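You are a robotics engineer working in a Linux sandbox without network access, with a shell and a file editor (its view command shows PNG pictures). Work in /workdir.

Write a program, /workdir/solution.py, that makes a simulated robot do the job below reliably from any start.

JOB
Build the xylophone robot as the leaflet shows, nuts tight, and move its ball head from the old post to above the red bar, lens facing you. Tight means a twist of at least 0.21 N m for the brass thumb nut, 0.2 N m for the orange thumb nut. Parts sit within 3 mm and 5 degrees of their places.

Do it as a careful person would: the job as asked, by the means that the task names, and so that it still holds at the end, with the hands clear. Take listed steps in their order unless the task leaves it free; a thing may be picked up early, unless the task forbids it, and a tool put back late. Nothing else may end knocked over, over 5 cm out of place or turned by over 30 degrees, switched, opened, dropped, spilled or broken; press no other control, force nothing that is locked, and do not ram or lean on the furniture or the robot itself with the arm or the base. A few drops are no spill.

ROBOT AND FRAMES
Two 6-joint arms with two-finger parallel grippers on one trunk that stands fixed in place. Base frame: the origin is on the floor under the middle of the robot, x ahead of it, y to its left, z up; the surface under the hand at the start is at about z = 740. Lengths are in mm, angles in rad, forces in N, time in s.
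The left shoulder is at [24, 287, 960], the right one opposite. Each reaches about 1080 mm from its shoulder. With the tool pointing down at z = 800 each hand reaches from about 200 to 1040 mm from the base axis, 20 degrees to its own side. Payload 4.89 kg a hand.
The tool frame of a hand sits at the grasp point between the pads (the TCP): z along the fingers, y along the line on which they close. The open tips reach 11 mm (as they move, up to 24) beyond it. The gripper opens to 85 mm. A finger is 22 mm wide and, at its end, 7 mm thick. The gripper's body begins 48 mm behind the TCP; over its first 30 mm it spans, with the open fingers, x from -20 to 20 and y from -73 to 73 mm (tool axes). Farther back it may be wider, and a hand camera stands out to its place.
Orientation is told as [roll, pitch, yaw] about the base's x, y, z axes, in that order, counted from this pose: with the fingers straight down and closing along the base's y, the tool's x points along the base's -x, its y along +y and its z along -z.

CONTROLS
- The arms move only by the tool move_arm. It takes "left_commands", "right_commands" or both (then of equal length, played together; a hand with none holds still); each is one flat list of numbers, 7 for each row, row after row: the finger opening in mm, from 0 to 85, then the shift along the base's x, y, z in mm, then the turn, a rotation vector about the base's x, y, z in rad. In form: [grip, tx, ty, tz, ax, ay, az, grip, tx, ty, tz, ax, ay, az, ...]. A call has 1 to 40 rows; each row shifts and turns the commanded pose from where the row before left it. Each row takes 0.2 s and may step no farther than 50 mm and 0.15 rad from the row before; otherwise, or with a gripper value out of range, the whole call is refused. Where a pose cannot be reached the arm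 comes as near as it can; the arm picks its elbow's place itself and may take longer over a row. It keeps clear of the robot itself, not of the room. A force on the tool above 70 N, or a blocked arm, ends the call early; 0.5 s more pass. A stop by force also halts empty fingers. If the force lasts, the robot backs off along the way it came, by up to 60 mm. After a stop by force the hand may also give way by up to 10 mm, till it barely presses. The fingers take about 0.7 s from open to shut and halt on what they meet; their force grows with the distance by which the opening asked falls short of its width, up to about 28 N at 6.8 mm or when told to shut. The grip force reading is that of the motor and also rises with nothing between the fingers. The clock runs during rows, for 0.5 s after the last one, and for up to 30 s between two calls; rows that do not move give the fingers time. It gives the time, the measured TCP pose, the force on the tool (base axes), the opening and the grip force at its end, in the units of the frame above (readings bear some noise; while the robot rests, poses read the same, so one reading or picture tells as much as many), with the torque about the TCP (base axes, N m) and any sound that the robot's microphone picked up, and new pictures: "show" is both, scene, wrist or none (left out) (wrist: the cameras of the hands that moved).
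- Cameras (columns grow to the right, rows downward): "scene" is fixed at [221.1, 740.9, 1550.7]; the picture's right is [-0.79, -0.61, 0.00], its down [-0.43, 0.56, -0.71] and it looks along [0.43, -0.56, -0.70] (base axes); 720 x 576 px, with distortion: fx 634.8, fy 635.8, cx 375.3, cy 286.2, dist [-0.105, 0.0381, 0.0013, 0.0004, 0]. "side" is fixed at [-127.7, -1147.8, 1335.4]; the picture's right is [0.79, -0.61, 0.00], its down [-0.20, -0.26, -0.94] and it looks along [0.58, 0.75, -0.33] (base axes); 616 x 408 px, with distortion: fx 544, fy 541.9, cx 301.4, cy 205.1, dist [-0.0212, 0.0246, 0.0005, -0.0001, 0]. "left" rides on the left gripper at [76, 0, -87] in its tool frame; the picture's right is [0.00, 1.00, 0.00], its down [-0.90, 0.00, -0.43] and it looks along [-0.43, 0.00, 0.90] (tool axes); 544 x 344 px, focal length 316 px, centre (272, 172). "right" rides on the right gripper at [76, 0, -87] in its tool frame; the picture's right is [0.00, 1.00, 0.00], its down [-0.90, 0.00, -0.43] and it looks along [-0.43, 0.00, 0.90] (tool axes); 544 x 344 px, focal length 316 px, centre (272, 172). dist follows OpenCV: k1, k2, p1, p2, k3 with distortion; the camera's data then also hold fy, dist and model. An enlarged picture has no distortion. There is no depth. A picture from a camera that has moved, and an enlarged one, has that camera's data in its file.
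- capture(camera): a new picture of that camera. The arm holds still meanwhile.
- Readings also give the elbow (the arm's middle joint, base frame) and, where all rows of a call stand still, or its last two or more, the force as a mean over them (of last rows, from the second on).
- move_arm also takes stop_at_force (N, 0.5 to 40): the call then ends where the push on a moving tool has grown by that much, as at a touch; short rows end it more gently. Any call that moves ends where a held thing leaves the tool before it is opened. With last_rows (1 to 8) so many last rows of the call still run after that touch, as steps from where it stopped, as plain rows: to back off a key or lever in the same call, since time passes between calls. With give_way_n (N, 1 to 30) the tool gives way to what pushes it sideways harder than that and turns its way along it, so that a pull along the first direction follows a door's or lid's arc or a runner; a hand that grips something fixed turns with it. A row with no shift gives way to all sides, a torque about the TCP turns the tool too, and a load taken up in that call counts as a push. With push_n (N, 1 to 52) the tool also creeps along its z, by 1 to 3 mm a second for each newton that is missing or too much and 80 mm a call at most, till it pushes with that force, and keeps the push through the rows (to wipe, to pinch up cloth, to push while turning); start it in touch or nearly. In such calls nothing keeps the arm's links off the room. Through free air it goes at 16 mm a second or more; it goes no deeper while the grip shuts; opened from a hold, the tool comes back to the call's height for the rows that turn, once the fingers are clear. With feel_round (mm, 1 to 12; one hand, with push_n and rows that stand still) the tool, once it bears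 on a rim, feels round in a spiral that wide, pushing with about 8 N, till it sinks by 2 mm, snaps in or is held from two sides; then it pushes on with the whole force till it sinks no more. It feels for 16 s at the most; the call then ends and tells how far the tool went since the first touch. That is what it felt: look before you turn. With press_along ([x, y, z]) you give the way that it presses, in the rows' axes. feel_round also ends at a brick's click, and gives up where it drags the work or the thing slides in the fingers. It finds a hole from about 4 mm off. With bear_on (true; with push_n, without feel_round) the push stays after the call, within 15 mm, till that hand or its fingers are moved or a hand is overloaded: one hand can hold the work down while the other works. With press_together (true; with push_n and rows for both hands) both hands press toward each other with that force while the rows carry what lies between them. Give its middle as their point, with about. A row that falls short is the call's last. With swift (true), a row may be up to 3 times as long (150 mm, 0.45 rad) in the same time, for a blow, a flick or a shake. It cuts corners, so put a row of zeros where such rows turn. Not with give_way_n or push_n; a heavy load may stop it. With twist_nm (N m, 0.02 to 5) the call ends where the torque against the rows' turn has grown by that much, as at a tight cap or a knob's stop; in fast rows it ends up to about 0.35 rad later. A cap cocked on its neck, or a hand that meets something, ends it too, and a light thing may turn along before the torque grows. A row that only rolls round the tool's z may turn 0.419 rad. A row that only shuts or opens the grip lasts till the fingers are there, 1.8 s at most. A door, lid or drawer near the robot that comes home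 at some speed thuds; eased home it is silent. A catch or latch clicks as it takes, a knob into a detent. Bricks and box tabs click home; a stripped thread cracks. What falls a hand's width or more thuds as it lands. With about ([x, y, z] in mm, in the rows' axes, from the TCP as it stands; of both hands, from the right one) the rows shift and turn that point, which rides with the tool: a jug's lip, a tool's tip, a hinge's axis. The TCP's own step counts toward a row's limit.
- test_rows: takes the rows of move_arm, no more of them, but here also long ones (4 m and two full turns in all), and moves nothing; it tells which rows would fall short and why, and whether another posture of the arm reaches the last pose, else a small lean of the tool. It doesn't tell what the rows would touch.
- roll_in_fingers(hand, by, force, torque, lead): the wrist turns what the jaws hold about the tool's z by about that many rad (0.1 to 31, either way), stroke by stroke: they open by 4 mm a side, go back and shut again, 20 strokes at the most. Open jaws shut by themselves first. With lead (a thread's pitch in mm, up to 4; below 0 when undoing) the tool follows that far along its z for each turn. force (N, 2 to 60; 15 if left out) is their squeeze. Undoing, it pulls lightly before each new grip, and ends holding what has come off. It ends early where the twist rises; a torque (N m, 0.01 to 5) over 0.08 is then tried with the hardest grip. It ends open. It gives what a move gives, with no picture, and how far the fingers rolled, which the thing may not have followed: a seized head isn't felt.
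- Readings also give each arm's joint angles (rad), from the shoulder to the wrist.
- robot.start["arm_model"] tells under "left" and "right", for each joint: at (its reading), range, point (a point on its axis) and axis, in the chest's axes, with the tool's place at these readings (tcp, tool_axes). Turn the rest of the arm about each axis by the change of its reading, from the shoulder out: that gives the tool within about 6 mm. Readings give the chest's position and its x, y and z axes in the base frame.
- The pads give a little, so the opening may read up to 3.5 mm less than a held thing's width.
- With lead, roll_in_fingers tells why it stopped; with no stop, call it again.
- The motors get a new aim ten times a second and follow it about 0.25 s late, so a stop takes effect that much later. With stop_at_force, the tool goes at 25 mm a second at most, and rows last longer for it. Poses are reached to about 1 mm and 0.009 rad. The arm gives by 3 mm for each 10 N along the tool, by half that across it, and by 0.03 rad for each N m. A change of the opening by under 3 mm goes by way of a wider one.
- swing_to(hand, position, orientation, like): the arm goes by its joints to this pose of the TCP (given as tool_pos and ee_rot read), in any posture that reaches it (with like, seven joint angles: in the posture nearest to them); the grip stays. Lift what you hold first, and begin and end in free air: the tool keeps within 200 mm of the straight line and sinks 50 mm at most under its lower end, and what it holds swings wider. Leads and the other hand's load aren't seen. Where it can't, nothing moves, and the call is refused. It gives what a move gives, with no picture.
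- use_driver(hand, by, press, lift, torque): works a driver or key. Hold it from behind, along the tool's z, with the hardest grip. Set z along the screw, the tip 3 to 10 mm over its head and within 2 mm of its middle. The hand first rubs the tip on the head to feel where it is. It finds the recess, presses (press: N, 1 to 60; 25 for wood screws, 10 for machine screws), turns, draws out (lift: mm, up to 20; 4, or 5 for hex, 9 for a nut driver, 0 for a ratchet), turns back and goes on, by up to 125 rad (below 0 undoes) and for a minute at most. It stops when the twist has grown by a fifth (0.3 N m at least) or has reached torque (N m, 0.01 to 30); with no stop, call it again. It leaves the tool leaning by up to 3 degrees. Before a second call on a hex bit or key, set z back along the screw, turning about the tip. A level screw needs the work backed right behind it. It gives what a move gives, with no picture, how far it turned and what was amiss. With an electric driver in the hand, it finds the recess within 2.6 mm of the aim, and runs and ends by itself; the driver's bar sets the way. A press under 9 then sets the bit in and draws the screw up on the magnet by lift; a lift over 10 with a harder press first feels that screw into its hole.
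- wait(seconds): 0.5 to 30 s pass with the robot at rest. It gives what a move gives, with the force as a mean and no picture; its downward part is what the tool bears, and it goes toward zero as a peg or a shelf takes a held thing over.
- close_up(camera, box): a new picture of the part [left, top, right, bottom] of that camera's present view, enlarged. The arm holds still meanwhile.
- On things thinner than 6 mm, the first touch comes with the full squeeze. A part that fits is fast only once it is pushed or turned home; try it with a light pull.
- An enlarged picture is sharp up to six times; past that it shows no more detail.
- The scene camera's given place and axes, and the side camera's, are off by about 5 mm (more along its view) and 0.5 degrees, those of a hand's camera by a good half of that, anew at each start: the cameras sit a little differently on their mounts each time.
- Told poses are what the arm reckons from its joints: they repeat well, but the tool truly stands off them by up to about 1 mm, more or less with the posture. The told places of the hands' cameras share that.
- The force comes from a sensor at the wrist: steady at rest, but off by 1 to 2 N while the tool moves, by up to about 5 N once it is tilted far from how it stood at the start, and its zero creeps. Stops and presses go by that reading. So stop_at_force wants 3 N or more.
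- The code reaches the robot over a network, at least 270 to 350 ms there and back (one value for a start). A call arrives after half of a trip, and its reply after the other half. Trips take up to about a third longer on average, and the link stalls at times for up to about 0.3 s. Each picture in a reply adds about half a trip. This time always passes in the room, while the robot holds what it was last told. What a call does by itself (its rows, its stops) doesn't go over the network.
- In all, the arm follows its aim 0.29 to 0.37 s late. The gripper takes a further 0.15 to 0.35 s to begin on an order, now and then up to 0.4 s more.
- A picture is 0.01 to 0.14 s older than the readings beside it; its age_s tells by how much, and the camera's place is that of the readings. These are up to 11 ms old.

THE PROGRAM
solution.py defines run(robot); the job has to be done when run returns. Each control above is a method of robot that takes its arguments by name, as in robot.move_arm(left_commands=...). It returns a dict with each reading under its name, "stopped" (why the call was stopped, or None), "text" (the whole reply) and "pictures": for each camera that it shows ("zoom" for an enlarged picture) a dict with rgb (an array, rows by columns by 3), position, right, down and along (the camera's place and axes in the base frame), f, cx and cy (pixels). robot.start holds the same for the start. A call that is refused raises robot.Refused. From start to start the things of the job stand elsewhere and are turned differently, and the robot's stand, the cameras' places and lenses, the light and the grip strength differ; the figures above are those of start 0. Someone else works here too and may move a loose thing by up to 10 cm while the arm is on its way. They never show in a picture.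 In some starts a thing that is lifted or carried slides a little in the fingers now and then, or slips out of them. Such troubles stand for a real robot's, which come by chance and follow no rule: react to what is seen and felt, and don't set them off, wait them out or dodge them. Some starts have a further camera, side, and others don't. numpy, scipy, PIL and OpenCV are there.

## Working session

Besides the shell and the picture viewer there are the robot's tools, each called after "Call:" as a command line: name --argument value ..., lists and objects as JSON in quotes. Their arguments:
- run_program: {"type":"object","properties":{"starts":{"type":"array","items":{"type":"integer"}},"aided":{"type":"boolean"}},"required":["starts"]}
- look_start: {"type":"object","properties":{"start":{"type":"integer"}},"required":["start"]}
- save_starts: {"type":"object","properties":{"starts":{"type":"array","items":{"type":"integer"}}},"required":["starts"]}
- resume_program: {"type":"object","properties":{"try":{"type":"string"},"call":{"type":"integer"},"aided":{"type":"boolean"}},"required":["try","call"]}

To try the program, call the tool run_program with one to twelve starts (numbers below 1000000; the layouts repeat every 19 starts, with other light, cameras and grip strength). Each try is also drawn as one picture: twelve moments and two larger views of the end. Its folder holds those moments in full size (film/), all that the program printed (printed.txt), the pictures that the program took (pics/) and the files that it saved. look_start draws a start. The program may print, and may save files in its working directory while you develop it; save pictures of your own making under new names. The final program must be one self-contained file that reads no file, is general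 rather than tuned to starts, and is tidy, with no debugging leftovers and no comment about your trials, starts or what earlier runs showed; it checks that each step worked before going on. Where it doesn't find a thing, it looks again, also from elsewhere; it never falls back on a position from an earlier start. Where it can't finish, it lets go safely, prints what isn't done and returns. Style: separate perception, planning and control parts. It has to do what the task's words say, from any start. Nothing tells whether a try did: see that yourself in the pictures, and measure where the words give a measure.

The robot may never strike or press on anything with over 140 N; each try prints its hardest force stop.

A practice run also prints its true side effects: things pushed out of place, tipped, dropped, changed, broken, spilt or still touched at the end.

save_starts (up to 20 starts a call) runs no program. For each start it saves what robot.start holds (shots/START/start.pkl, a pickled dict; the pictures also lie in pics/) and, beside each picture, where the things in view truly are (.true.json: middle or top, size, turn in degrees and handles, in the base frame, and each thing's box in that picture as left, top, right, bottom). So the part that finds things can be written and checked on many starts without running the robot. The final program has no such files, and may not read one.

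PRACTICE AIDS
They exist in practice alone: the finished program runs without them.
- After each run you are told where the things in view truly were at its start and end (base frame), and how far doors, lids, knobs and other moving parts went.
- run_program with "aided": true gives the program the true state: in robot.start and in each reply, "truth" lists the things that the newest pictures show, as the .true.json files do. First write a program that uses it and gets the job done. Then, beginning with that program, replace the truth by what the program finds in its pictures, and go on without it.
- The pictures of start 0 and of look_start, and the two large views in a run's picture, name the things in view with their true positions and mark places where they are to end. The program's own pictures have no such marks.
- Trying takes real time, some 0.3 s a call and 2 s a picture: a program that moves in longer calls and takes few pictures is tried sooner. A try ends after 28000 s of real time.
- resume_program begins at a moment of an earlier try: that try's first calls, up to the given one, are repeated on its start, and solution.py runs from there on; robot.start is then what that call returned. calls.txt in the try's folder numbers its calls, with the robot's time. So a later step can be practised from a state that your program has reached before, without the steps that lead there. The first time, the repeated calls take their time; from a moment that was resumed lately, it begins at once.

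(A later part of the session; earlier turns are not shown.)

```bash
cd /workdir; cat dev/src/5_planning.py
```

```text
# ======================================================================================
# Planning
# ======================================================================================

DOWN = np.diag([-1.0, 1.0, -1.0, 1.0])


def tool_pose(place, yaw=0.0, pitch=0.0):
    """At no yaw and pitch the fingers point down and the camera is on the robot's side."""
    return pose(place, yaw, pitch) @ DOWN


@functools.lru_cache(None)
def hand_skin(opening):
    return np.r_[fingers(opening).skin(4), HAND_BACK.skin(12)]


class Reach:
    """The poses that one arm can take."""

    def __init__(self, side, shoulder):
        self.sign, self.shoulder = (1 if side == "left" else -1), shoulder

    def wrist(self, place, along):
        """The axis of the wrist's middle joint, and how far the arm is stretched."""
        point = place - 242 * along - self.shoulder
        offset = np.arcsin(133 / max(133, np.hypot(*point[:2])))
        azimuth = np.arctan2(point[1], point[0]) + self.sign * offset
        normal = np.array([-np.sin(azimuth), np.cos(azimuth), 0])
        axis = unit(np.cross(normal, along))
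        return axis, norm(point + 100 * axis - normal * (normal @ point))

    def roll(self, T):
        axis = self.wrist(T[:3, 3], T[:3, 2])[0]
        return np.arctan2(axis @ T[:3, 1], axis @ T[:3, 0])

    def allows(self, T):
        return 270 < self.wrist(T[:3, 3], T[:3, 2])[1] < 805 and abs(self.roll(T)) < 2.92

    def between(self, A, B, shares):
        """Poses on the straight way from A to B that keep the last joint within its range."""
        poses, rolls = [], (self.roll(A), self.roll(B))
        for share in shares:
            mixed = A + share * (B - A)
            place, along = mixed[:3, 3], unit(mixed[:3, 2])
            unrolled = from_axes(place, np.cross(along, self.wrist(place, along)[0]), along)
            poses.append(unrolled @ pose(yaw=-rolls[0] - share * (rolls[1] - rolls[0])))
        return poses

    def steps(self, A, B, length, angle):
        """The way from A to B in steps of at most this length and angle."""
        count = int(max(norm(B[:3, 3] - A[:3, 3]) / length, norm(turn_between(A, B)) / angle)) + 1
        for _ in range(4):
            poses = self.between(A, B, np.arange(1, count + 1) / count)
            widest = max(norm(turn_between(*pair)) for pair in zip([A] + poses, poses))
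            if widest <= angle:
                break
            count = int(count * min(4, widest / angle)) + 1
        return poses


class Scene:
    """All that is known to stand on the table."""

    def __init__(self):
        self.bodies = [Body("xylophone", np.eye(4), fixed=True)]
        self.clue = None  # where a part was last known to be that has gone missing

    def loose(self, kind=None):
        return [body for body in self.bodies if not body.fixed and kind in (None, body.kind)]

    def gap(self, points, skip=(), enough=30.0):
        """The least distance from the points to any thing or to the wall behind the table."""
        low, high = points.min(0), points.max(0)
        least = min(enough, TABLE[1, 0] + 25 - high[0])
        for body in self.bodies:
            shape, middle = body.shape, body.middle
            if body in skip or norm(middle - middle.clip(low, high)) > shape.radius + least:
                continue
            local = apply(inv(body.T), points)
            near = (abs(local - shape.middle) < np.ptp(shape.corners, axis=0) / 2 + enough).all(1)
            if near.any():
                least = min(least, shape.distance(local[near]).min())
        return least


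def plan_route(scene, reach, skin, start, goal, margin=12.0):
    """Tool poses that lead from start to goal with the skin's points clear of everything.

    Longer ways go high enough to pass over loose parts that are not where they were seen.
    """
    def gap(T):
        points = apply(T, skin)
        return min(scene.gap(points), points[:, 2].min())

    known, ends = {}, [(T[:3, 3], gap(T) - 1.5) for T in (start, goal)]

    def needed(T):
        """The margin, or less near an end of the way that is closer to things itself."""
        return min(margin, *(there + max(0, norm(T[:3, 3] - place) - 60) / 4
                             + norm(T[:2, 3] - place[:2]) / 8 for place, there in ends))

    def is_clear(A, B):
        key = A.tobytes() + B.tobytes()
        if key not in known:
            poses = reach.steps(A, B, 10, 0.08)
            known[key] = (all(reach.allows(T) for T in poses[len(poses) // 8:])
                          and all(gap(T) > needed(T) for T in poses[::-3] + poses))
        return known[key]

    def exits(T, height):
        """Ways from a pose up to a height, each with its drawback."""
        rise = max(0, height - T[2, 3])
        toward = unit((reach.shoulder - T[:3, 3]) * [1, 1, 0])
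        ways = [(pull / 2, [shifted(T, rise * Z + pull * toward)]) for pull in (0, 70, 180)]
        if rise > 40:
            half = backed_off(T, rise / 2)
            ways += [(20 + pull / 2, [half, shifted(half, rise / 2 * Z + pull * toward)])
                     for pull in (0, 90)]
        return ways

    lowest, highest = sorted((start[2, 3], goal[2, 3]))
    if norm((goal - start)[:2, 3]) > 30:
        lowest = max(lowest, 68 - min((skin @ T[2, :3]).min() for T in (start, goal)))
        highest = max(lowest, highest)
    routes = []
    for height in [lowest, highest] + list(np.arange(highest + 25, 400, 35)):
        for (cost, up), (more, down) in itertools.product(exits(start, height), exits(goal, height)):
            route = [start, *up, *down[::-1], goal]
            length = sum(norm(B[:3, 3] - A[:3, 3]) for A, B in zip(route, route[1:]))
            routes.append((length + height + cost + more, route))
    for _, route in sorted(routes, key=lambda entry: entry[0]):
        legs = [(A, B) for A, B in zip(route, route[1:]) if not np.allclose(A, B)]
        if all(is_clear(*leg) for leg in legs):
            return [leg[1] for leg in legs]
    return None


def viewpoints(scene, reach, skin, target, distance, yaw=0.0, pitch=0.0, row=120):
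    """Free tool poses, the nearest to the wished one first, that show target in a picture row."""
    ray = unit(np.array([0, (row - PICTURE[1] / 2) / FOCAL, 1]))
    in_tool = apply(CAMERA_MOUNT, distance * ray)
    changes = grid(span(3.0, 0.5), span(0.6, 0.15))
    for more_yaw, more_pitch in sorted(changes, key=lambda c: abs(c[0]) + 2.5 * abs(c[1])):
        T = tool_pose(target, yaw + more_yaw, pitch + more_pitch) @ pose(-in_tool)
        points = apply(T, skin)
        if reach.allows(T) and min(scene.gap(points), points[:, 2].min()) > 20:
            yield T


HOVER = 65  # how far back from its grasp the hand stops to look
Grasp = namedtuple("Grasp", "cost tool width opening")
Plan = namedtuple("Plan", "cost arm body grasp goal is_final")


def backed_off(tool, by):
    return shifted(tool, -by * tool[:3, 2])


def lean_of(tool):
    return np.arccos(np.clip(-tool[2, 2], -1, 1))


def strain(reach, tool):
    stretch = reach.wrist(tool[:3, 3], tool[:3, 2])[1]
    return stretch / 300 + max(0, stretch - 760) / 25 + 0.3 * abs(reach.roll(tool))


def hand_gap(scene, tool, opening, skip):
    """The least distance of the hand from the table and from all things but one."""
    points = apply(tool, hand_skin(opening))
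    return scene.gap(points, [skip], 12) if points[:, 2].min() > 1.5 else -1.0


def nip_poses(body, nip, leans, offsets):
    """Tool poses that hold a body at a nip, each with its drawback."""
    across, point = body.T[:3, :3] @ nip.axis, apply(body.T, nip.point)
    if abs(across[2]) > 0.55:
        return
    for y, lean, dip, offset in itertools.product((across, -across), leans, (7, 4), offsets):
        cos, sin = np.cos(lean), np.sin(lean)
        aside = (11 - dip / (cos + abs(sin))) * np.clip(lean / 0.5, -1, 1) + offset
        if abs(aside) < 8.5:
            behind_tip = (dip - 11 * abs(sin) + aside * sin) / cos
            in_tool = np.array([-aside, 0, fingertip(nip.width) - max(behind_tip, 2)])
            upright = from_axes(point, y, unit(y * y[2] - Z))
            cost = nip.cost + 4 * abs(lean) + 8 * abs(y[2]) + (7 - dip) + abs(offset) / 2
            yield upright @ pose(pitch=lean) @ pose(-in_tool), cost


def plan_grasps(scene, arm, body, leans=(0,), offsets=(0,)):
    """The grasps of a body that an arm can reach and come down to, the best first."""
    grasps, reach, now = [], arm.reach, arm.tool
    for nip in KIT[body.kind].nips:
        for tool, cost in nip_poses(body, nip, leans, offsets):
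            if not (reach.allows(tool) and reach.allows(backed_off(tool, HOVER))):
                continue
            cost += strain(reach, tool) + 0.4 * norm(turn_between(now, tool))
            for play in (14, 7):
                opening = int(min(85, nip.width + play))
                gap = hand_gap(scene, tool, opening, body)
                if gap > 1.5:
                    gap = min(gap, *(hand_gap(scene, backed_off(tool, by), opening, body)
                                     for by in (15, 35, HOVER)))
                own = apply(inv(body.T) @ tool, hand_skin(opening))
                if gap > 1.5 and body.shape.distance(own).min() > 1.5:
                    tightness = max(0, 9 - gap) ** 2 / 12 + (14 - play) / 5
                    grasps.append(Grasp(cost + tightness, tool, nip.width, opening))
                if gap > 9:
                    break
    return sorted(grasps, key=lambda grasp: grasp.cost)


def can_put(scene, reach, body, tool, width, way, entry):
    """Whether the hand can bring a body to this pose of the tool, let go and leave."""
    poses = tool, shifted(tool, -(entry + 12) * way), backed_off(tool, HOVER)
    return (all(reach.allows(T) for T in poses)
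            and all(hand_gap(scene, T, int(width + 8), body) > 1 for T in poses))


def spins(kind, goal):
    return [goal] if KIT[kind].repeats else [goal @ pose(yaw=yaw) for yaw in span(PI, PI / 12)]


def plan_fitting(scene, arm, body, step, goal, *freedom):
    """The best way for an arm to take an upright body straight to its goal."""
    options, reach = [], arm.reach
    for grasp in plan_grasps(scene, arm, body, *freedom)[:60] if body.T[2, 2] > 0.95 else []:
        for spun in spins(body.kind, goal):
            tool = spun @ inv(body.T) @ grasp.tool
            if lean_of(tool) < step.lean - 0.02 and reach.allows(tool):
                cost = grasp.cost + strain(reach, tool) + 1 + tool[0, 0]
                options.append((Plan(cost, arm, body, grasp, spun, True), tool))
    for plan, tool in sorted(options, key=lambda option: option[0].cost):
        if can_put(scene, reach, body, tool, plan.grasp.width, step.way, step.entry):
            return plan
    return None


def free_spots(scene, reach, body):
    """Open places in front of the xylophone that an arm reaches with ease, the roomiest first."""
    spots = at_height(grid(np.arange(-390, -230, 30.0), np.arange(-330, 480, 30.0)), 0)
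    spots = spots[[330 < reach.wrist(spot + 30 * Z, -Z)[1] < 720 for spot in spots]]
    room = np.array([scene.gap(spot[None] + 5 * Z, [body], 110) for spot in spots])
    detour = norm(spots - body.middle, axis=1) + norm(spots - (0, 60, 0), axis=1)
    return spots[np.argsort(detour / 30 - room)][:4]


def plan_setting_down(scene, arm, body, held, width, spots, liked):
    """Where to set down a body that is at this pose in the tool, turned as like liked as can be."""
    across, reach, options = held[1, :3], arm.reach, []
    sides = [(Z, 0)] + [(up, 15) for up in (X, -X, Y, -Y)] + [(-Z, 30)]
    if not KIT[body.kind].repeats:
        sides = [(Z, 0), (np.cross(across, Z), 15), (np.cross(Z, across), 15), (-Z, 30)]
    for up, cost in sides:
        if abs(up @ across) > 0.2 or norm(up) < 0.9:
            continue
        level = unit(across - up * (up @ across))
        for k, spot in enumerate(spots):
            for yaw in span(PI, PI / 4)[1:]:
                goal = resting_on(body.shape, spot, yaw, level, unit(up))
                tool = goal @ inv(held)
                if lean_of(tool) < 1.1 and reach.allows(tool):
                    turn = 0.5 * KIT[body.kind].repeats * norm(turn_between(liked, goal))
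                    options.append((cost + k + turn + strain(reach, tool) + 2 * lean_of(tool), goal))
    for cost, goal in sorted(options, key=lambda option: option[0]):
        if can_put(scene, reach, body, goal @ inv(held), width, -Z, 0):
            return cost, goal
    return None


def plan_regrasp(scene, arm, body, goal):
    """The best way for an arm to take a body to an open place, and to right it if it lies."""
    plans, spots = [], free_spots(scene, arm.reach, body)
    upright = body.T[2, 2] > 0.9
    freedom = (span(0.6, 0.15), span(5, 5)) if upright else (span(1.05, 0.15),)
    for grasp in plan_grasps(scene, arm, body, *freedom)[:8 if upright else 120]:
        if plans and grasp.cost > min(plan.cost for plan in plans):
            break
        held = inv(grasp.tool) @ body.T
        found = plan_setting_down(scene, arm, body, held, grasp.width, spots, goal)
        if found:
            no_gain = 40 * (found[1][2, 2] < min(0.9, body.T[2, 2] + 0.5))
            cost = 4 + grasp.cost + found[0] + no_gain
            plans.append(Plan(cost, arm, body, grasp, found[1], False))
    return min(plans, key=lambda plan: plan.cost, default=None)


def plan_step(scene, arms, step, goal):
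    """Which of the loose parts to take for a step, with which arm, how, and where to."""
    def rank(plan):
        nearness = norm(plan.body.middle - plan.arm.tool[:3, 3]) / 60
        return plan.cost + min(nearness, 4) + 40 * max(0, 0.55 - plan.body.sureness)

    def is_poor(plans):
        return not any(plan and plan.grasp.cost < 7 for plan in plans)

    pairs = list(itertools.product(arms, scene.loose(step.kind)))
    plans = [plan_fitting(scene, *pair, step, goal) for pair in pairs]
    if is_poor(plans) and not step.thread:
        plans += [plan_fitting(scene, *pair, step, goal, span(0.3, 0.15), span(5, 5))
                  for pair in pairs]
    if is_poor(plans):
        plans += [plan_regrasp(scene, *pair, goal) for pair in pairs]
    return min(filter(None, plans), key=rank, default=None)
```

```bash
cd /workdir; cat dev/src/6_control.py dev/src/7_job.py
```

```text
# ======================================================================================
# Control
# ======================================================================================

PUSH = 9  # N; a part slides in the fingers when it is pushed much harder
GIVE = 0.3  # mm that the arm gives along the tool for each N


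class Setback(Exception):
    """A step did not work out; it may be tried again."""


class Arm:
    """One arm with its gripper and camera, commanded in the bench frame."""

    def __init__(self, robot, side, scene):
        self.robot, self.side, self.scene = robot, side, scene
        self.reply = robot.start
        self.frame = np.eye(4)  # the bench frame, as this arm finds it in the robot's frame
        self.mount = np.eye(4)  # how the camera truly sits, from where it is told to
        self.bias = np.zeros(3)  # from the tool's reading to where the camera's data put it
        self.aim = self.sensed()  # the commanded pose, in the robot's frame
        self.grip = float(self.opening)
        self.load = None  # the held Body, with its pose in the tool's frame
        self.width = 0  # the opening at which it was gripped
        self.parked = False

    def read(self, name):
        return np.array(self.reply[f"{self.side}_{name}"], float)

    def sensed(self):
        return pose(self.read("tool_pos") + self.bias, *self.read("ee_rot")[::-1]) @ DOWN

    @property
    def tool(self):
        return inv(self.frame) @ self.sensed()

    @property
    def force(self):
        return self.read("contact_force") @ self.frame[:3, :3]

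    @property
    def reach(self):
        start = self.robot.start
        shoulder = np.add(start["chest position"], start["arm_model"][self.side]["point"][0])
        return Reach(self.side, apply(inv(self.frame), shoulder))

    @property
    def opening(self):
        return int(np.clip(round(float(self.read("gripper_width"))), 0, 85))

    @property
    def skin(self):
        held = [apply(self.load.T, self.load.shape.skin(4))] if self.load else []
        return np.concatenate([hand_skin(max(self.opening, int(self.grip)))] + held)

    def play(self, poses, **options):
        """Moves through the poses, one row each; tells why the move was stopped, if it was."""
        self.parked, before = False, self.tool
        for first in range(0, len(poses), 40):
            path = [self.aim] + [self.frame @ T for T in poses[first:first + 40]]
            rows = [float(number) for A, B in zip(path, path[1:])
                    for number in (self.grip, *(B - A)[:3, 3], *turn_between(A, B))]
            self.reply = self.robot.move_arm(**{f"{self.side}_commands": rows}, **options)
            stopped = self.reply["stopped"]
            self.aim = self.sensed() if stopped or "push_n" in options else path[-1]
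            if self.load and (self.opening < 0.7 * self.width or "left the" in str(stopped)):
                self.give_up_load(before)
            if stopped:
                return stopped
        return None

    def give_up_load(self, before):
        """Notes where the held part was lost, on the way from an earlier pose of the tool."""
        kind, self.load = self.load.kind, None
        back = (before - self.tool)[:3, 3]
        self.scene.clue = self.tool[:3, 3] + back * min(0.5, 130 / (norm(back) + 1))
        self.set_grip(min(85, self.width + 8))
        raise Setback(f"the {kind} slipped out of the fingers")

    def move(self, *goals, step=42, **options):
        poses = [inv(self.frame) @ self.aim]
        for goal in goals:
            poses += self.reach.steps(poses[-1], goal, step, 0.12) + [goal]
        return self.play(poses[1:-1], **options)

    def stand(self, rows, **options):
        return self.play([inv(self.frame) @ self.aim] * rows, **options)

        self.grip = float(opening)
        self.stand(3)

    def travel(self, goal):
        route = plan_route(self.scene, self.reach, self.skin, self.tool, goal)
        if route is None:
            raise Setback("there is no free way for the hand")
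        stopped = self.move(*route) if route else None
        if stopped:
            raise Setback(f"the arm was stopped on its way ({stopped})")

    def park(self):
        if not self.parked:
            self.travel(inv(self.frame) @ tool_pose((430, 620 * self.reach.sign, 1120)))
        self.parked = True

    def view_of(self, picture, skip=()):
        told = inv(self.frame) @ told_pose(picture)
        tool = told @ inv(CAMERA_MOUNT)
        blockers = [(fingers(self.opening), tool)]
        blockers += [(body.shape, body.T) for body in self.scene.bodies
                     if body.fixed and body not in skip]
        if self.load and self.load not in skip:
            blockers.append((self.load.shape, tool @ self.load.T))
        return View(picture, told @ self.mount, tool, blockers)

    def picture(self, at=None, radius=None):
        """The camera's whole view, or an enlargement of what is within a radius of a point."""
        if at is None:
            picture = self.robot.capture(camera=self.side)["pictures"][self.side]
        else:
            local = apply(inv(self.tool @ CAMERA_MOUNT), at)
            depth = max(local[2], 30)
            half = PICTURE / 2 * np.clip(2 * radius * FOCAL / depth / PICTURE[1], 1 / 6, 0.999)
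            middle = np.clip(PICTURE / 2 + FOCAL * local[:2] / depth, half, PICTURE - half)
            box = [float(edge) for edge in np.r_[middle - half, middle + half]]
            picture = self.robot.close_up(camera=self.side, box=box)["pictures"]["zoom"]
        self.bias += (told_pose(picture) @ inv(CAMERA_MOUNT) - self.sensed())[:3, 3] / 2
        return picture

    def settle(self):
        """In free air, takes the pose that the tool has come to as the commanded one."""
        self.aim = shifted(self.aim, (self.sensed() - self.aim)[:3, 3])
        if norm(turn_between(self.aim, self.sensed())) > 0.008:
            self.aim = self.sensed()

    def face(self, target, distance, **wishes):
        """Takes the camera to where it has the target in view, and gives its picture."""
        options = viewpoints(self.scene, self.reach, self.skin, target, distance, **wishes)
        for T in itertools.islice(options, 4):
            if plan_route(self.scene, self.reach, self.skin, self.tool, T) is not None:
                self.travel(T)
                return self.picture()
        raise Setback("there is no place to look from")

    def register(self, picture):
        """Takes up the small error that the arm has in its present posture."""
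        base = self.scene.bodies[0]
        fit = refine(base.shape, base.T, [self.view_of(picture, [base])], (1, 1, 0.4, 0, 0, 0),
                     reaches=(2, 1.2, 0.7))
        if fit.support > 0.5 and fit.seen > 80:
            self.frame = self.frame @ fit.T

    def check_load(self):
        """Measures how the held part sits in the fingers now."""
        load = self.load
        picture = self.picture(apply(self.tool, load.middle), load.shape.radius + 12)
        fit = fit_in_hand(load, self.view_of(picture, [load]), self.opening)
        if fit.support > 0.5:
            load.T = fit.T
        return fit.support > 0.5

    def take(self, body, grasp):
        """Comes down on a part from above its grasp, grips it and lifts it."""
        self.grip = float(grasp.opening)
        top = apply(body.T, body.shape.corners)[:, 2].max()
        above = np.clip(top + 30 - grasp.tool[2, 3], 15, HOVER)
        self.move(backed_off(grasp.tool, above))
        self.settle()
        if self.move(grasp.tool, step=5, stop_at_force=5):
            if norm((self.tool - grasp.tool)[:3, 3]) > 2.5:
                self.move(backed_off(grasp.tool, HOVER))
                raise Setback(f"the fingers met something on the way to the {body.kind}")
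            self.move(backed_off(self.tool, 1.5))
        self.set_grip(0)
        if abs(self.opening - grasp.width) > 3.5:
            self.set_grip(grasp.opening)
            self.move(backed_off(grasp.tool, HOVER))
            raise Setback(f"the fingers did not close on the {body.kind}")
        self.scene.bodies.remove(body)
        self.load, self.width = Body(body.kind, inv(self.tool) @ body.T), self.opening
        self.load.T[1, 3] = (inv(grasp.tool) @ body.T)[1, 3]
        free = shifted(grasp.tool, body.exit)
        self.move(free, backed_off(free, 25), step=15)

    def let_go(self):
        """Opens the fingers and draws them back; gives the part as it was left."""
        body, self.load = Body(self.load.kind, self.tool @ self.load.T), None
        self.scene.bodies.append(body)
        self.set_grip(self.opening + 8)
        self.move(backed_off(self.tool, 20), backed_off(self.tool, HOVER), step=20)
        return body

    def set_down(self, goal):
        """Puts the held part on the table."""
        self.travel(shifted(goal @ inv(self.load.T), 30 * Z))
        self.check_load()
        self.settle()
        self.move(shifted(goal @ inv(self.load.T), -4 * Z), step=3, stop_at_force=3)
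        body = self.let_go()
        body.T, body.askew = goal, goal[2, 2] < 0.9 or body.kind == "mallet"

    def press(self, way, **options):
        """Pushes the held part on along a way for as long as it goes, and eases off again."""
        way_for_robot = [float(x) for x in self.frame[:3, :3] @ way]
        for _ in range(4):
            before = self.tool
            self.stand(8, push_n=PUSH, press_along=way_for_robot, **options)
            if (self.tool - before)[:3, 3] @ way < 4 or "feel_round" in options:
                break
        give = GIVE * (0.5 + 0.5 * abs(way @ self.tool[:3, 2]))
        self.move(shifted(self.tool, -(PUSH - 2) * give * way))
        self.aim = self.sensed()

    def insert(self, step, goal):
        """Feels the held part into its place, or else draws it out again; tells if it went in."""
        def standing_out():
            return (goal - self.tool @ self.load.T)[:3, 3] @ way

        enough = step.entry - 2.5 if step.thread else 2.5
        tool, way = goal @ inv(self.load.T), step.way
        self.settle()
        self.move(shifted(tool, -(step.entry + 4) * way), step=10)
        self.move(shifted(tool, 2 * way), step=4, stop_at_force=4)
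        if standing_out() > 0.5:
            self.press(way, give_way_n=1.5)
        if standing_out() > enough:
            self.press(way, feel_round=3)
            self.press(way, give_way_n=1.5)
        self.check_load()
        if standing_out() < enough:
            return True
        self.move(shifted(self.tool, (standing_out() - step.entry - 14) * way), step=5)
        return False

    def tighten(self, thread):
        """Turns the held nut down until it takes the torque; the fingers end open."""
        self.load = None
        for _ in range(6):
            self.reply = self.robot.roll_in_fingers(
                hand=self.side, by=31, lead=thread.pitch, torque=thread.torque)
            stopped = self.reply["stopped"]
            if stopped:
                break
        self.aim, self.grip = self.sensed(), float(self.opening)
        self.move(backed_off(self.tool, HOVER), step=20)
        return "torque asked for" in str(stopped)


# ======================================================================================
# The job
# ======================================================================================

SURVEY = {
    "left": [(40, 90), (150, 450), (-70, 450), (-290, 430), (-290, 60)],
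    "right": [(40, -20), (150, -310), (-70, -310), (-290, -290)],
}
CALIBRATION = [(400, 0, 0), (215, 0, 0), (225, 1.4, 0), (225, 0, 0.35), (225, -1.4, 0),
               (225, 0, -0.45)]  # distance, yaw and pitch


class Builder:
    def __init__(self, robot):
        self.robot, self.scene = robot, Scene()
        self.arms = [Arm(robot, side, self.scene) for side in ("left", "right")]
        self.built = {"xylophone": self.scene.bodies[0]}

    def use(self, arm):
        """Gets the other arm out of this one's way."""
        for other in self.arms:
            if other is not arm:
                other.park()
        return arm

    def find_bench(self):
        """A first guess of where the xylophone stands, by its red bar."""
        pictures = [self.robot.start["pictures"][arm.side] for arm in self.arms]
        places = [(arm, x, y * arm.reach.sign) for x in (520, 680, 400) for y in (130, 350)
                  for arm in self.arms]
        while pictures or places:
            if not pictures:
                arm, x, y = places.pop(0)
                arm.move(tool_pose((x, y, 1130)))
                pictures.append(arm.picture())
            picture = pictures.pop()
            frame = find_red_bar(View(picture, told_pose(picture), None, []), 740)
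            if frame is not None:
                return frame
        raise Setback("the xylophone is not to be seen")

    def calibrate_arm(self, arm):
        target = np.array([-40, 85 + 55 * arm.reach.sign, 40])
        for nearer in (0, 20):
            views = [arm.view_of(arm.face(target, distance - nearer, yaw=yaw, pitch=pitch),
                                 self.scene.bodies[:1]) for distance, yaw, pitch in CALIBRATION]
            arm.frame, arm.mount, support = calibrate(views, arm.frame, arm.mount)
            if support > 0.65:
                return
        raise Setback("the pictures do not fit the xylophone")

    def overview(self, arm, **wishes):
        return [(arm, self.use(arm).face(np.r_[place, 0], 430, **wishes))
                for place in SURVEY[arm.side]]

    def get_to_know_the_table(self):
        frame = self.find_bench()
        head, leaflet = Body("head", HEAD_AT_START, True), Body("leaflet", pose((60, 60, 0)), True)
        self.scene.bodies += [head, leaflet]
        shots = []
        for arm in self.arms:
            arm.frame = frame
        for arm in self.arms[::-1]:
            self.use(arm).set_grip(85)
            self.calibrate_arm(arm)
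            shots += self.overview(arm)
        views = [arm.view_of(picture, [head, leaflet]) for arm, picture in shots]
        leaflet.T = find_leaflet([views[0], views[len(SURVEY["right"])]]).T
        head.T = follow(head, views, 3, PI).T
        review(self.scene, [arm.view_of(picture) for arm, picture in shots], table_points(3))

    def look_at(self, place, distance, turn=0.0):
        """Views of a place from three sides."""
        arm = self.use(min(self.arms, key=lambda arm: norm(arm.reach.shoulder - place)))
        return [arm.view_of(arm.face(place, distance, yaw=yaw + turn, pitch=pitch))
                for yaw, pitch in ((-1.2, -0.3), (0, 0.3), (1.2, -0.3))]

    def spot(self, kind, views, spots):
        """The parts of a kind that seem to lie on the spots, in whatever way."""
        known = self.scene.bodies
        return detect(views, ways_to_lie(kind), spots, known, Ground(known))

    def search(self, kind, turn):
        """Looks for a missing part, first where it was last, and then all over the table."""
        clue, self.scene.clue = self.scene.clue, None
        for place in [None] if clue is None else [clue * [1, 1, 0], None]:
            if place is None:
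                shots = [shot for arm in self.arms for shot in self.overview(arm, yaw=turn)]
                views, spots = [arm.view_of(picture) for arm, picture in shots], table_points(3)
            else:
                views, spots = self.look_at(place, 380, turn), spots_around(place, 220)
            for guess in self.spot(kind, views, spots)[:3]:
                close = self.look_at(guess.middle, 220, turn)
                found = self.spot(kind, close, spots_around(guess.middle, 8 + guess.shape.radius / 3))
                if found and found[0].sureness > 0.5:
                    self.scene.bodies.append(found[0])
                    return

    def goal_of(self, step):
        """The step's place, moved along with the play that its parent has taken up."""
        play = self.built[step.parent].T @ inv(PLACES[step.parent])
        return shifted(step.place, apply(play, step.place[:3, 3]) - step.place[:3, 3])

    def pick_up(self, step):
        """Takes a part for the step once a look from just above it has borne the plan out."""
        looked_from = None
        for _ in range(8):
            plan = plan_step(self.scene, self.arms, step, self.goal_of(step))
            if plan is None:
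                raise Setback(f"no {step.kind} is seen that the hands can take")
            arm, hover = self.use(plan.arm), backed_off(plan.grasp.tool, HOVER)
            if (looked_from is arm and norm((hover - arm.tool)[:3, 3]) < 25
                    and norm(turn_between(hover, arm.tool)) < 0.4):
                arm.take(plan.body, plan.grasp)
                return plan
            arm.grip = float(plan.grasp.opening)
            arm.travel(hover)
            looked_from, self.scene.clue = arm, plan.body.middle
            review(self.scene, [arm.view_of(arm.picture())], spots_around(plan.body.middle, 110))
            if plan.body not in self.scene.bodies:
                break
        raise Setback(f"the {step.kind} is not where it was seen")

    def remeasure(self, body, arm, picture):
        """Takes up the play that a built part has on its seat."""
        fit = refine(body.shape, body.T, [arm.view_of(picture, [body])],
                     (0.3, 0.3, 0, 0, 0, 0.015), body.T, (3, 2, 1.2, 0.7, 0.5))
        if fit.support > 0.6:
            body.T = fit.T

    def fit_part(self, step, plan):
        """Takes the held part to its place and puts it in."""
        arm, spin = plan.arm, inv(self.goal_of(step)) @ plan.goal
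        for _ in range(4):
            tool = self.goal_of(step) @ spin @ inv(arm.load.T)
            arm.travel(shifted(tool, -(step.entry + 14) * step.way))
            picture = arm.picture()
            arm.register(picture)
            if step.parent != "xylophone":
                self.remeasure(self.built[step.parent], arm, picture)
            goal = self.goal_of(step) @ spin
            if not arm.check_load():
                break
            tool = goal @ inv(arm.load.T)
            if lean_of(tool) > step.lean:
                break
            if not can_put(self.scene, arm.reach, None, tool, arm.opening, step.way, step.entry):
                break
            if arm.insert(step, goal):
                return goal
        raise Setback(f"the {step.name} did not go in")

    def confirm(self, step, arm, goal):
        """Looks whether the part that the hand has left sits in its place."""
        body, views = Body(step.kind, goal, fixed=True), []
        self.scene.bodies.append(body)
        for tolerance, yaw, pitch in ((1.5, None, None), (2.2, -0.6, -0.45), (2.8, 0.9, -0.3)):
            if views:
                arm.face(body.middle, 210, yaw=yaw, pitch=pitch)
            arm.register(arm.picture())
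            views.append(arm.view_of(arm.picture(body.middle, body.shape.radius + 15), [body]))
            fit = fit_in_place(step.kind, goal, step.way, views)
            if fit.support > 0.55 and norm((fit.T - goal)[:3, 3]) < tolerance:
                body.T = shifted(fit.T, (goal - fit.T)[2, 3] * Z)
                self.built[step.name] = body
                return
        if fit.support > 0.55:
            body.T, body.fixed = fit.T, False
            body.exit = ((goal - fit.T)[:3, 3] @ step.way - step.entry - 6) * step.way
            raise Setback(f"the {step.name} is not all the way in")
        self.scene.bodies.remove(body)
        self.scene.clue = body.middle
        raise Setback(f"the {step.name} is not seen in its place")

    def clear_hand(self, arm):
        """Sets down whatever the hand holds."""
        if arm.load:
            body = Body(arm.load.kind, arm.tool @ arm.load.T)
            found = plan_setting_down(self.scene, arm, body, arm.load.T, arm.opening,
                                      free_spots(self.scene, arm.reach, body), body.T)
            if found is None:
                raise Setback(f"there is no place to set down the {body.kind}")
            arm.set_down(found[1])

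    def attempt(self, step):
        plan = self.pick_up(step)
        arm = plan.arm
        if not plan.is_final:
            return arm.set_down(plan.goal)
        goal = self.fit_part(step, plan)
        if step.thread:
            if not arm.tighten(step.thread):
                raise Setback(f"the {step.name} did not get tight")
        else:
            self.scene.bodies.remove(arm.let_go())
        self.confirm(step, arm, goal)

    def do(self, step):
        for body in self.scene.bodies:
            if body.kind == step.kind and body not in self.built.values():
                body.fixed = False
        searches = 0
        for _ in range(12):
            try:
                for arm in self.arms:
                    self.clear_hand(arm)
                known = sum(body.kind == step.kind for body in self.scene.bodies)
                if known < KIT[step.kind].count and (searches < 1 or not self.scene.loose(step.kind)):
                    searches += 1
                    self.search(step.kind, 0.4 * ((searches + 1) % 3 - 1))
                self.attempt(step)
            except Setback as setback:
                print(setback)
            if step.name in self.built:
                return
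        raise Setback(f"giving up on the {step.name}")

    def withdraw(self):
        for arm in sorted(self.arms, key=lambda arm: arm.parked):
            self.clear_hand(arm)
            arm.park()


def run(robot):
    builder = Builder(robot)
    try:
        builder.get_to_know_the_table()
        for step in STEPS:
            builder.do(step)
    except (Setback, robot.Refused) as trouble:
        print(trouble)
    builder.withdraw()
    undone = [step.name for step in STEPS if step.name not in builder.built]
    print("not done: " + ", ".join(undone) if undone else "the xylophone robot is built")
```

```bash
cd /workdir; cat dev/hook.py dev/go.sh dev/build.py dev/ed.py dev/lg.sh dev/dd.py dev/t2.py dev/t3.py dev/t1.py; ls runs | tail -30
```

```text
import pickle, time, traceback, os
np.set_printoptions(suppress=True, precision=2, linewidth=200)
LOG = []
CALLS = [0]
RESUME = None
def log(*a):
    LOG.append(f"[{CALLS[0]}] " + " ".join(str(x) for x in a))
    open("log.txt", "a").write(LOG[-1] + "\n")
def ps(T):
    return f"{T[:3,3]} rpy{np.degrees(Rotation.from_matrix(T[:3,:3]).as_euler('xyz'))}"
class Spy:
    def __init__(s, robot): s._r = robot; s.start = robot.start; s.Refused = robot.Refused; s.truth = {}
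    def __getattr__(s, name):
        f = getattr(s._r, name)
        def g(**k):
            CALLS[0] += 1
            r = f(**k)
            if name in ("move_arm", "roll_in_fingers"):
                side = k.get("hand") or ("left" if "left_commands" in k else "right")
                opts = {a: b for a, b in k.items() if "commands" not in a and a != "press_along"}
                if opts or r["stopped"] or r.get("heard"):
                    log("  ", name, side, opts, "t", r["time"], "pos", r[side + "_tool_pos"], "F", r[side + "_contact_force"], "w", r[side + "_gripper_width"], "stop:", r["stopped"], "heard:", r.get("heard"))
                if name == "roll_in_fingers": log("   ROLL", r[side + "_ft_torque"], {a: b for a, b in r.items() if not a.startswith(("left_", "right_", "chest", "text", "pictures", "stopped"))})
            return r
        return g
def wrap(cls, name, before=None, after=None):
    f = getattr(cls, name)
    def g(self, *a, **k):
        if before: before(self, *a, **k)
        try:
            r = f(self, *a, **k)
        except Setback as e:
            log("  !!", name, e); raise
        if after: after(self, r, *a, **k)
        return r
    setattr(cls, name, g)
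def state(b):
    return pickle.dumps(dict(bodies=[vars(x) for x in b.scene.bodies], built={n: b.scene.bodies.index(x) for n, x in b.built.items()},
        arms=[{k: (vars(v) if isinstance(v, Body) else v) for k, v in vars(a).items() if k not in ("robot", "scene", "reply")} for a in b.arms], model=b.robot.start["arm_model"], calls=CALLS[0]))
def mk(d):
    x = Body(d["kind"], d["T"]); vars(x).update(d); return x
def restore(b, path):
    d = pickle.load(open(path, "rb")); b.scene.bodies[:] = [mk(x) for x in d["bodies"]]
    b.built = {n: b.scene.bodies[i] for n, i in d["built"].items()}; CALLS[0] = d["calls"]
    b.robot.start = dict(b.robot.start, arm_model=d["model"])
    for a, v in zip(b.arms, d["arms"]):
        vars(a).update(v); a.load = mk(a.load) if a.load else None; a.reply = b.robot.start
def at_step(b, step):
    log("STEP", step.name, "cpu", round(time.process_time()), "t", max(a.reply["time"] for a in b.arms))
    open(f"ck_{CALLS[0]}.pkl", "wb").write(state(b))
def show_scene(b, *a):
    for a in b.arms: log(a.side, "frame", ps(a.frame), "mount", ps(a.mount))
    log("scene", "; ".join(f"{x.kind} {np.round(x.middle).astype(int)} {x.sureness:.2f}" for x in b.scene.bodies))
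wrap(Builder, "do", before=at_step)
wrap(Builder, "get_to_know_the_table", after=show_scene)
wrap(Arm, "take", before=lambda a, body, g: log(" take", a.side, body.kind, ps(body.T), f"sure {body.sureness:.2f} cost {g.cost:.1f} w {g.width} open {g.opening} lean {lean_of(g.tool):.2f}"),
     after=lambda a, r, body, g: log("  held", ps(a.load.T), "w", a.read("gripper_width")))
wrap(Arm, "insert", before=lambda a, st, goal: log(" insert goal", ps(goal), "base", (a.frame @ goal)[:3, 3]),
     after=lambda a, r, st, goal: log("  inserted", r, "off", ps(inv(goal) @ a.tool @ a.load.T), "F", a.force))
wrap(Arm, "set_down", before=lambda a, goal: log(" set_down", ps(goal)))
wrap(Builder, "search", before=lambda b, *a: log(" search", a, b.scene.clue))
_spot = Builder.spot
def spot(b, kind, views, spots):
    t = time.process_time()
    dump("spot", kind=kind, bodies=[dict(vars(x)) for x in b.scene.bodies], views=[pack(v) for v in views], spots=spots if len(spots) < 30000 else None)
    r = _spot(b, kind, views, spots)
    log("   spot", kind, len(spots), f"cpu {time.process_time() - t:.0f}", " | ".join(f"{x.sureness:.2f} {np.round(x.middle)} up {x.T[2,:3]}" for x in r[:3]))
    return r
Builder.spot = spot
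def spy_fn(name, fmt):
    f = globals()[name]
    def g(*a, **k):
        r = f(*a, **k); log("  ", name, fmt(r, *a, **k)); return r
    globals()[name] = g
def pack(v):
    names = {id(s): k for k, s in SHAPES.items()}; names.update({id(fingers(w)): w for w in range(86)})
    return dict(pic=dict(rgb=cv2.imencode(".png", v.rgb)[1], f=v.focal, cx=v.centre[0] + .5, cy=v.centre[1] + .5, position=v.told[:3, 3], right=v.told[:3, 0], down=v.told[:3, 1], along=v.told[:3, 2]),
                camera=v.camera, tool=v.tool, blockers=[(names[id(s)], T) for s, T in v.blockers])
def dump(tag, **k):
    pickle.dump(k, open(f"d_{CALLS[0]:04d}_{tag}.pkl", "wb"))
def f_hand(r, load, view, opening):
    dump("hand", kind=load.kind, T=load.T, views=[pack(view)], opening=opening)
    return f"{load.kind} sup {r.support:.2f} seen {r.seen} d {(r.T - load.T)[:3,3]} {np.degrees(turn_between(load.T, r.T))}"
def f_place(r, kind, goal, way, views):
    dump("place", kind=kind, T=goal, way=way, views=[pack(v) for v in views])
    return f"{kind} sup {r.support:.2f} seen {r.seen} d {ps(inv(goal) @ r.T)}"
spy_fn("fit_in_hand", f_hand); spy_fn("fit_in_place", f_place)
_review = review
def review(scene, views, spots):
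    before = {id(b): (b.kind, b.middle) for b in scene.loose()}
    dump("review", bodies=[dict(vars(b)) for b in scene.bodies], views=[pack(v) for v in views], spots=spots if len(spots) < 9000 else None)
    _review(scene, views, spots)
    now = {id(b): b for b in scene.loose()}
    ch = [f"-{k}{np.round(m)}" for i, (k, m) in before.items() if i not in now] + [f"+{b.kind}{np.round(b.middle)}{b.sureness:.2f}" for i, b in now.items() if i not in before]
    if ch and before: log("   review", *ch)
spy_fn("calibrate", lambda r, *a: f"sup {r[2]:.2f}")
_reg = Arm.register
def reg(a, p):
    f = a.frame; _reg(a, p); log("   register", (a.frame - f)[:3, 3]) if norm(a.frame - f) > .6 else 0
Arm.register = reg
_rem = Builder.remeasure
def rem(b, body, arm, p):
    _rem(b, body, arm, p); n = [k for k, x in b.built.items() if x is body][0]
    log("   remeasure", n, ps(inv(PLACES[n]) @ body.T))
Builder.remeasure = rem
_run = run
def run(robot):
    if RESUME:
        Builder.get_to_know_the_table = lambda b: restore(b, RESUME)
        _do = Builder.do
        Builder.do = lambda b, st: None if st.name in b.built else _do(b, st)
    try:
        _run(Spy(robot))
    except Exception:
        robot.capture(camera="scene")
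        log(traceback.format_exc()); print(traceback.format_exc())
    log("END cpu", round(time.process_time()))
#!/bin/bash
# usage: go.sh [checkpoint]
cd /workdir
if [ -n "$1" ]; then sed "s#^RESUME = None#RESUME = '/workdir/$1'#" dev/hook.py > /tmp/hook.py; python3 dev/build.py /tmp/hook.py; else python3 dev/build.py dev/hook.py; fi
python3 -c "import solution"
import glob,sys
src=''.join(open(f).read() for f in sorted(glob.glob('/workdir/dev/src/[0-9]_*.py'))).rstrip()+'\n'
open('/workdir/dev/sol.py','w').write(src)
if len(sys.argv)>1:
    extra=''.join('\n\n'+open(f).read() for f in sys.argv[1:] if f!='final')
    open('/workdir/solution.py','w').write(src+extra)
print(src.count('\n'),'lines')
def sub(p,old,new,count=1):
    s=open(p).read(); assert old in s,(p,old); open(p,'w').write(s.replace(old,new,count))
def between(p,a,b,new):
    s=open(p).read(); i=s.index(a); j=s.index(b,i) if b else len(s); open(p,'w').write(s[:i]+new+s[j:])
G,C,P,S,L,K,J=['/workdir/dev/src/'+n+'.py' for n in '1_geometry 2_catalogue 3_perception 4_search 5_planning 6_control 7_job'.split()]
#!/bin/bash
sed -e "s/stopped in row \([0-9]*\) ([a-z]* hand): the force on the tool changed.*heard/TOUCH r\1 heard/" -e "s/ heard: None//" -e "s/stop: None//" -e "s/   */ /g" -e "s/'//g" "$1" | grep -v '^\[[0-9]*\] scene' | cut -c1-${2:-200}
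import sys,glob; sys.path.insert(0,'/workdir/dev')
from t1 import *
np.set_printoptions(suppress=True,precision=2,linewidth=200)
def unpack(d):
    p=dict(d['pic']); p['rgb']=cv2.imdecode(p['rgb'],1)
    return View(p,d['camera'],d['tool'],[(SHAPES[k] if isinstance(k,str) else fingers(k),T) for k,T in d['blockers']])
def mk(d):
    x=Body(d['kind'],d['T']); vars(x).update(d); return x
def ld(f):
    d=pickle.load(open(f,'rb')); d['views']=[unpack(v) for v in d['views']]
    if 'bodies' in d: d['bodies']=[mk(b) for b in d['bodies']]
    return d
def ps(T): return f"{T[:3,3]} rpy{np.degrees(Rotation.from_matrix(T[:3,:3]).as_euler('xyz'))}"
import sys; sys.path.insert(0,'dev')
from data import *
out=[]
for s,d in DIRS:
    if len(sys.argv)>1 and str(s) not in sys.argv[1:]: continue
    fixed=[Body('xylophone',np.eye(4),True),Body('head',HEAD_AT_START,True)]
    V=views(d,fixed); t=time.time(); L=find_leaflet([V[0],V[5]]); t1=time.time()-t
    out.append(draw(V[0],[(SHAPES['leaflet'],L.T)]))
    fixed.append(Body('leaflet',L.T,True)); V=views(d,fixed); t=time.time()
    rests=[(k,pose((0,0,17 if k=='mallet' else 0))) for k in KIT if k!='head']
    F=detect(V,rests,table_points(3),fixed); B=true_bodies(s); txt=[]; good=[]; used=set()
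    for f in F:
        m=[b for b in B if b.kind==f.kind and norm(b.middle-f.middle)<6 and (KIT[f.kind].repeats!=1 or norm(turn_between(b.T,f.T))<0.15)]
        if m: good.append((round(f.sureness,2),f.kind,round(norm(m[0].middle-f.middle),1))); used.add(m[0])
        elif f.sureness>0.33: txt.append(f'FALSE {f.kind} {f.middle[:2].round()} {f.sureness:.2f}')
    print(s,f'{t1:.1f} {time.time()-t:.1f}s leaflet',L.T[:2,3].round(),round(L.T[1,0],2),round(L.support,2),'weakest',[(float(a),b) for a,b,_ in sorted(good)[:3]],'maxerr',max(g[2] for g in good),txt,'MISSED',[(b.kind,b.middle.round().tolist()) for b in B if b not in used],flush=True)
mont(out,4,'/tmp/v.png',0.7)
import sys; sys.path.insert(0,'dev')
from data import *
from truth import things
class FA:
    def __init__(s,side,F):
        s.side=side; s.reach=Reach(side,apply(inv(F),np.array([60,420 if side=='left' else -420,960.]))); s.tool=inv(F)@tool_pose((430,620*s.reach.sign,1120))
LEAF={0:(118,64,0),3:(120,51,.01),4:(99,82,.02),5:(121,28,0),6:(107,85,-.02),9:(118,65,0),11:(123,85,.01),14:(109,86,-.06),15:(90,-56,.1),17:(106,52,-.07)}
for s in map(int,sys.argv[1:]):
    h=[t for t in things(s) if t['name']=='ball head'][0]; F=pose(np.r_[np.array(h['centre'][:2])+[-3.9,105.6],740])
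    sc=Scene(); L=LEAF.get(s,(120,70,0)); sc.bodies+=true_bodies(s)+[Body('head',HEAD_AT_START),Body('leaflet',pose((L[0],L[1],0),L[2]),True)]
    arms=[FA('left',F),FA('right',F)]; built={'xylophone':sc.bodies[0]}; txt=[]; t0=time.time()
    for st in STEPS:
        for k in range(4):
            p=plan_step(sc,arms,st,st.place)
            if p is None: txt.append(st.name+' NOPLAN'); break
            held=inv(p.grasp.tool)@p.body.T; sc.bodies.remove(p.body)
            skin=np.r_[hand_skin(int(p.grasp.width)),apply(held,SHAPES[st.kind].skin(4))]
            end=shifted(p.goal@inv(held),-(st.entry+14)*st.way if p.is_final else 20*Z)
            r=plan_route(sc,p.arm.reach,skin,backed_off(shifted(p.grasp.tool,20*Z),25),end)
            r0=plan_route(sc,p.arm.reach,hand_skin(p.grasp.opening),p.arm.tool,backed_off(p.grasp.tool,HOVER))
            p.arm.tool=backed_off(p.goal@inv(held),HOVER)
            b=Body(st.kind,p.goal,p.is_final); sc.bodies.append(b)
            if r is None or r0 is None or not p.is_final or p.grasp.cost>7: txt.append(f"{st.name}:{p.arm.side[0]} c{p.grasp.cost:.0f} w{p.grasp.width} lean{lean_of(p.grasp.tool):.1f}"+('' if p.is_final else ' REGRASP')+(' NOROUTE' if r is None else '')+(' NOROUTE0' if r0 is None else ''))
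            if p.is_final: built[st.name]=b; break
        if st.name not in built: break
    print(s,f'{time.time()-t0:.0f}s',' | '.join(txt),flush=True)
import sys,pickle,time; sys.path.insert(0,'dev')
from sol import *
from mont import mont
np.set_printoptions(suppress=True,linewidth=200)
def load(f,frame,mount=np.eye(4),extra=[]):
    d=pickle.load(open(f,'rb')); p=d['pic']; told=told_pose(p); tool=inv(frame)@told@inv(CAMERA_MOUNT)
    return View(p,inv(frame)@told@mount,tool,[(fingers(round(d['w'])),tool)]+extra)
def draw(v,items,scale=1,depth=False):
    im=v.rgb[:,:,::-1].copy()
    if depth:
        m=cv2.resize((v.depth<9000).astype(np.uint8),None,fx=2,fy=2,interpolation=cv2.INTER_NEAREST)>0; im[m]=im[m]//2+[0,0,100]
    im=cv2.resize(im,None,fx=scale,fy=scale,interpolation=cv2.INTER_CUBIC)
    for sh,T,*c in items:
        P,_=v.outline(sh,T,max(0.5,round(4*v.grain_size(apply(T,sh.middle))/scale,1)))
        for u in (v.project(apply(T,P))+.5)*scale-.5: cv2.circle(im,(int(round(u[0]*16)),int(round(u[1]*16))),10,c[0] if c else (0,255,0),-1,cv2.LINE_AA,4)
    return im
if __name__=='__main__':
  for s in range(19):
    d=pickle.load(open(f'shots/{s}/start.pkl','rb')); o=[]
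    for h in('left','right'):
        p=d['pictures'][h]; v=View(p,told_pose(p),None,[]); F=find_red_bar(v,740)
        o.append(None if F is None else np.round(np.r_[F[:2,3],np.degrees(np.arctan2(F[1,0],F[0,0]))],1))
    print(s,*o)
  F=pose((738,-113,740),0.01); out=[]
  for h in('left','right'):
    for k in ('a','full'):
        vs=[load(f'runs/007_start0/{h}{i}_{k}.pkl',F) for i in range(5)]
        t=time.time(); fr,m,sup=calibrate(vs,F,np.eye(4)); print(h,k,np.round(fr[:3,3],2),round(fr[1,0],4),np.round(m[:3,3],2),np.round(Rotation.from_matrix(m[:3,:3]).as_rotvec(),4),round(sup,2),round(time.time()-t,1))
        if k=='a': out+=[draw(v,[(SHAPES['xylophone'],np.eye(4))]) for v in vs[:3]]
  out+=[draw(load(f'runs/007_start0/gown{w}.pkl',F),[],depth=True) for w in(6,30,85)]
  mont(out,3,'/tmp/v.png',1.1)
006_start0
007_start0
008_start0
009_start0
010_start0
011_start0
012_start0
013_start11
013_start14
013_start15
013_start17
013_start3
013_start4
013_start5
013_start6
013_start9
014_start0
015_start0
016_start1
016_start2
016_start3
016_start4
016_start5
016_start6
017_start0
017_start10
017_start3
017_start7
017_start8
017_start9
```

```bash
cd /workdir; export OMP_NUM_THREADS=1; python3 dev/build.py; (timeout 550 python3 dev/t2.py 0 3 4 5 6 > /tmp/a.txt 2>&1 & timeout 550 python3 dev/t2.py 9 11 14 15 17 > /tmp/b.txt 2>&1; wait); cat /tmp/a.txt /tmp/b.txt
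```

```text
1808 lines
0 0.4 25.2s leaflet [118.  64.] 0.0 0.84 weakest [(0.7, 'carriage'), (0.71, 'column'), (0.71, 'rack')] maxerr 1.6 ['FALSE solenoid [ 29. 303.] 0.35'] MISSED []
3 0.4 29.3s leaflet [120.  51.] 0.01 0.69 weakest [(0.53, 'column'), (0.7, 'brass nut'), (0.71, 'upper link')] maxerr 2.0 ['FALSE mallet [-115.  373.] 0.47', 'FALSE solenoid [-100.  434.] 0.35', 'FALSE solenoid [-112.  373.] 0.35'] MISSED []
4 0.4 31.8s leaflet [99. 82.] 0.02 0.72 weakest [(0.69, 'column'), (0.73, 'solenoid'), (0.73, 'upper link')] maxerr 1.8 ['FALSE carriage [ 86. 242.] 0.40'] MISSED []
5 0.4 29.6s leaflet [121.  28.] -0.01 0.82 weakest [(0.65, 'carriage'), (0.7, 'carriage'), (0.71, 'solenoid')] maxerr 2.1 ['FALSE rack [-152.  354.] 0.49', 'FALSE solenoid [-124.  447.] 0.36', 'FALSE solenoid [-129.  387.] 0.35', 'FALSE solenoid [-10. 298.] 0.33'] MISSED []
6 0.3 29.9s leaflet [107.  85.] -0.02 0.7 weakest [(0.65, 'column'), (0.66, 'carriage'), (0.68, 'rack')] maxerr 3.1 ['FALSE carriage [86. 24.] 0.33'] MISSED []
11 0.4 31.6s leaflet [123.  85.] 0.01 0.74 weakest [(0.61, 'column'), (0.72, 'carriage'), (0.72, 'orange nut')] maxerr 2.0 ['FALSE solenoid [-42. 468.] 0.48', 'FALSE solenoid [-121.  469.] 0.43', 'FALSE solenoid [  86. -167.] 0.39', 'FALSE solenoid [-46. 404.] 0.34', 'FALSE solenoid [  95. -143.] 0.34'] MISSED []
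14 0.4 29.1s leaflet [109.  86.] -0.06 0.81 weakest [(0.63, 'column'), (0.69, 'collar'), (0.7, 'upper link')] maxerr 4.9 ['FALSE solenoid [-91. 455.] 0.37', 'FALSE mallet [-80. 369.] 0.34'] MISSED []
15 0.4 22.7s leaflet [ 90. -56.] 0.1 0.85 weakest [(0.66, 'column'), (0.72, 'rack'), (0.73, 'carriage')] maxerr 1.7 ['FALSE mallet [143. 177.] 0.49', 'FALSE carriage [72. 75.] 0.45', 'FALSE carriage [ 101. -236.] 0.36', 'FALSE column [ 59. 125.] 0.35'] MISSED []
17 0.2 32.8s leaflet [106.  52.] -0.07 0.8 weakest [(0.68, 'carriage'), (0.74, 'rack'), (0.74, 'upper link')] maxerr 1.4 ['FALSE mallet [-283.  300.] 0.40', 'FALSE solenoid [  -4. -238.] 0.34'] MISSED []
9 0.4 32.1s leaflet [118.  65.] -0.0 0.8 weakest [(0.7, 'carriage'), (0.7, 'column'), (0.7, 'rack')] maxerr 2.3 ['FALSE solenoid [-70. 458.] 0.42', 'FALSE solenoid [  64. -129.] 0.40', 'FALSE solenoid [-118.  321.] 0.36'] MISSED []
```

```bash
cd /workdir; dev/go.sh
```

```text
1808 lines
```

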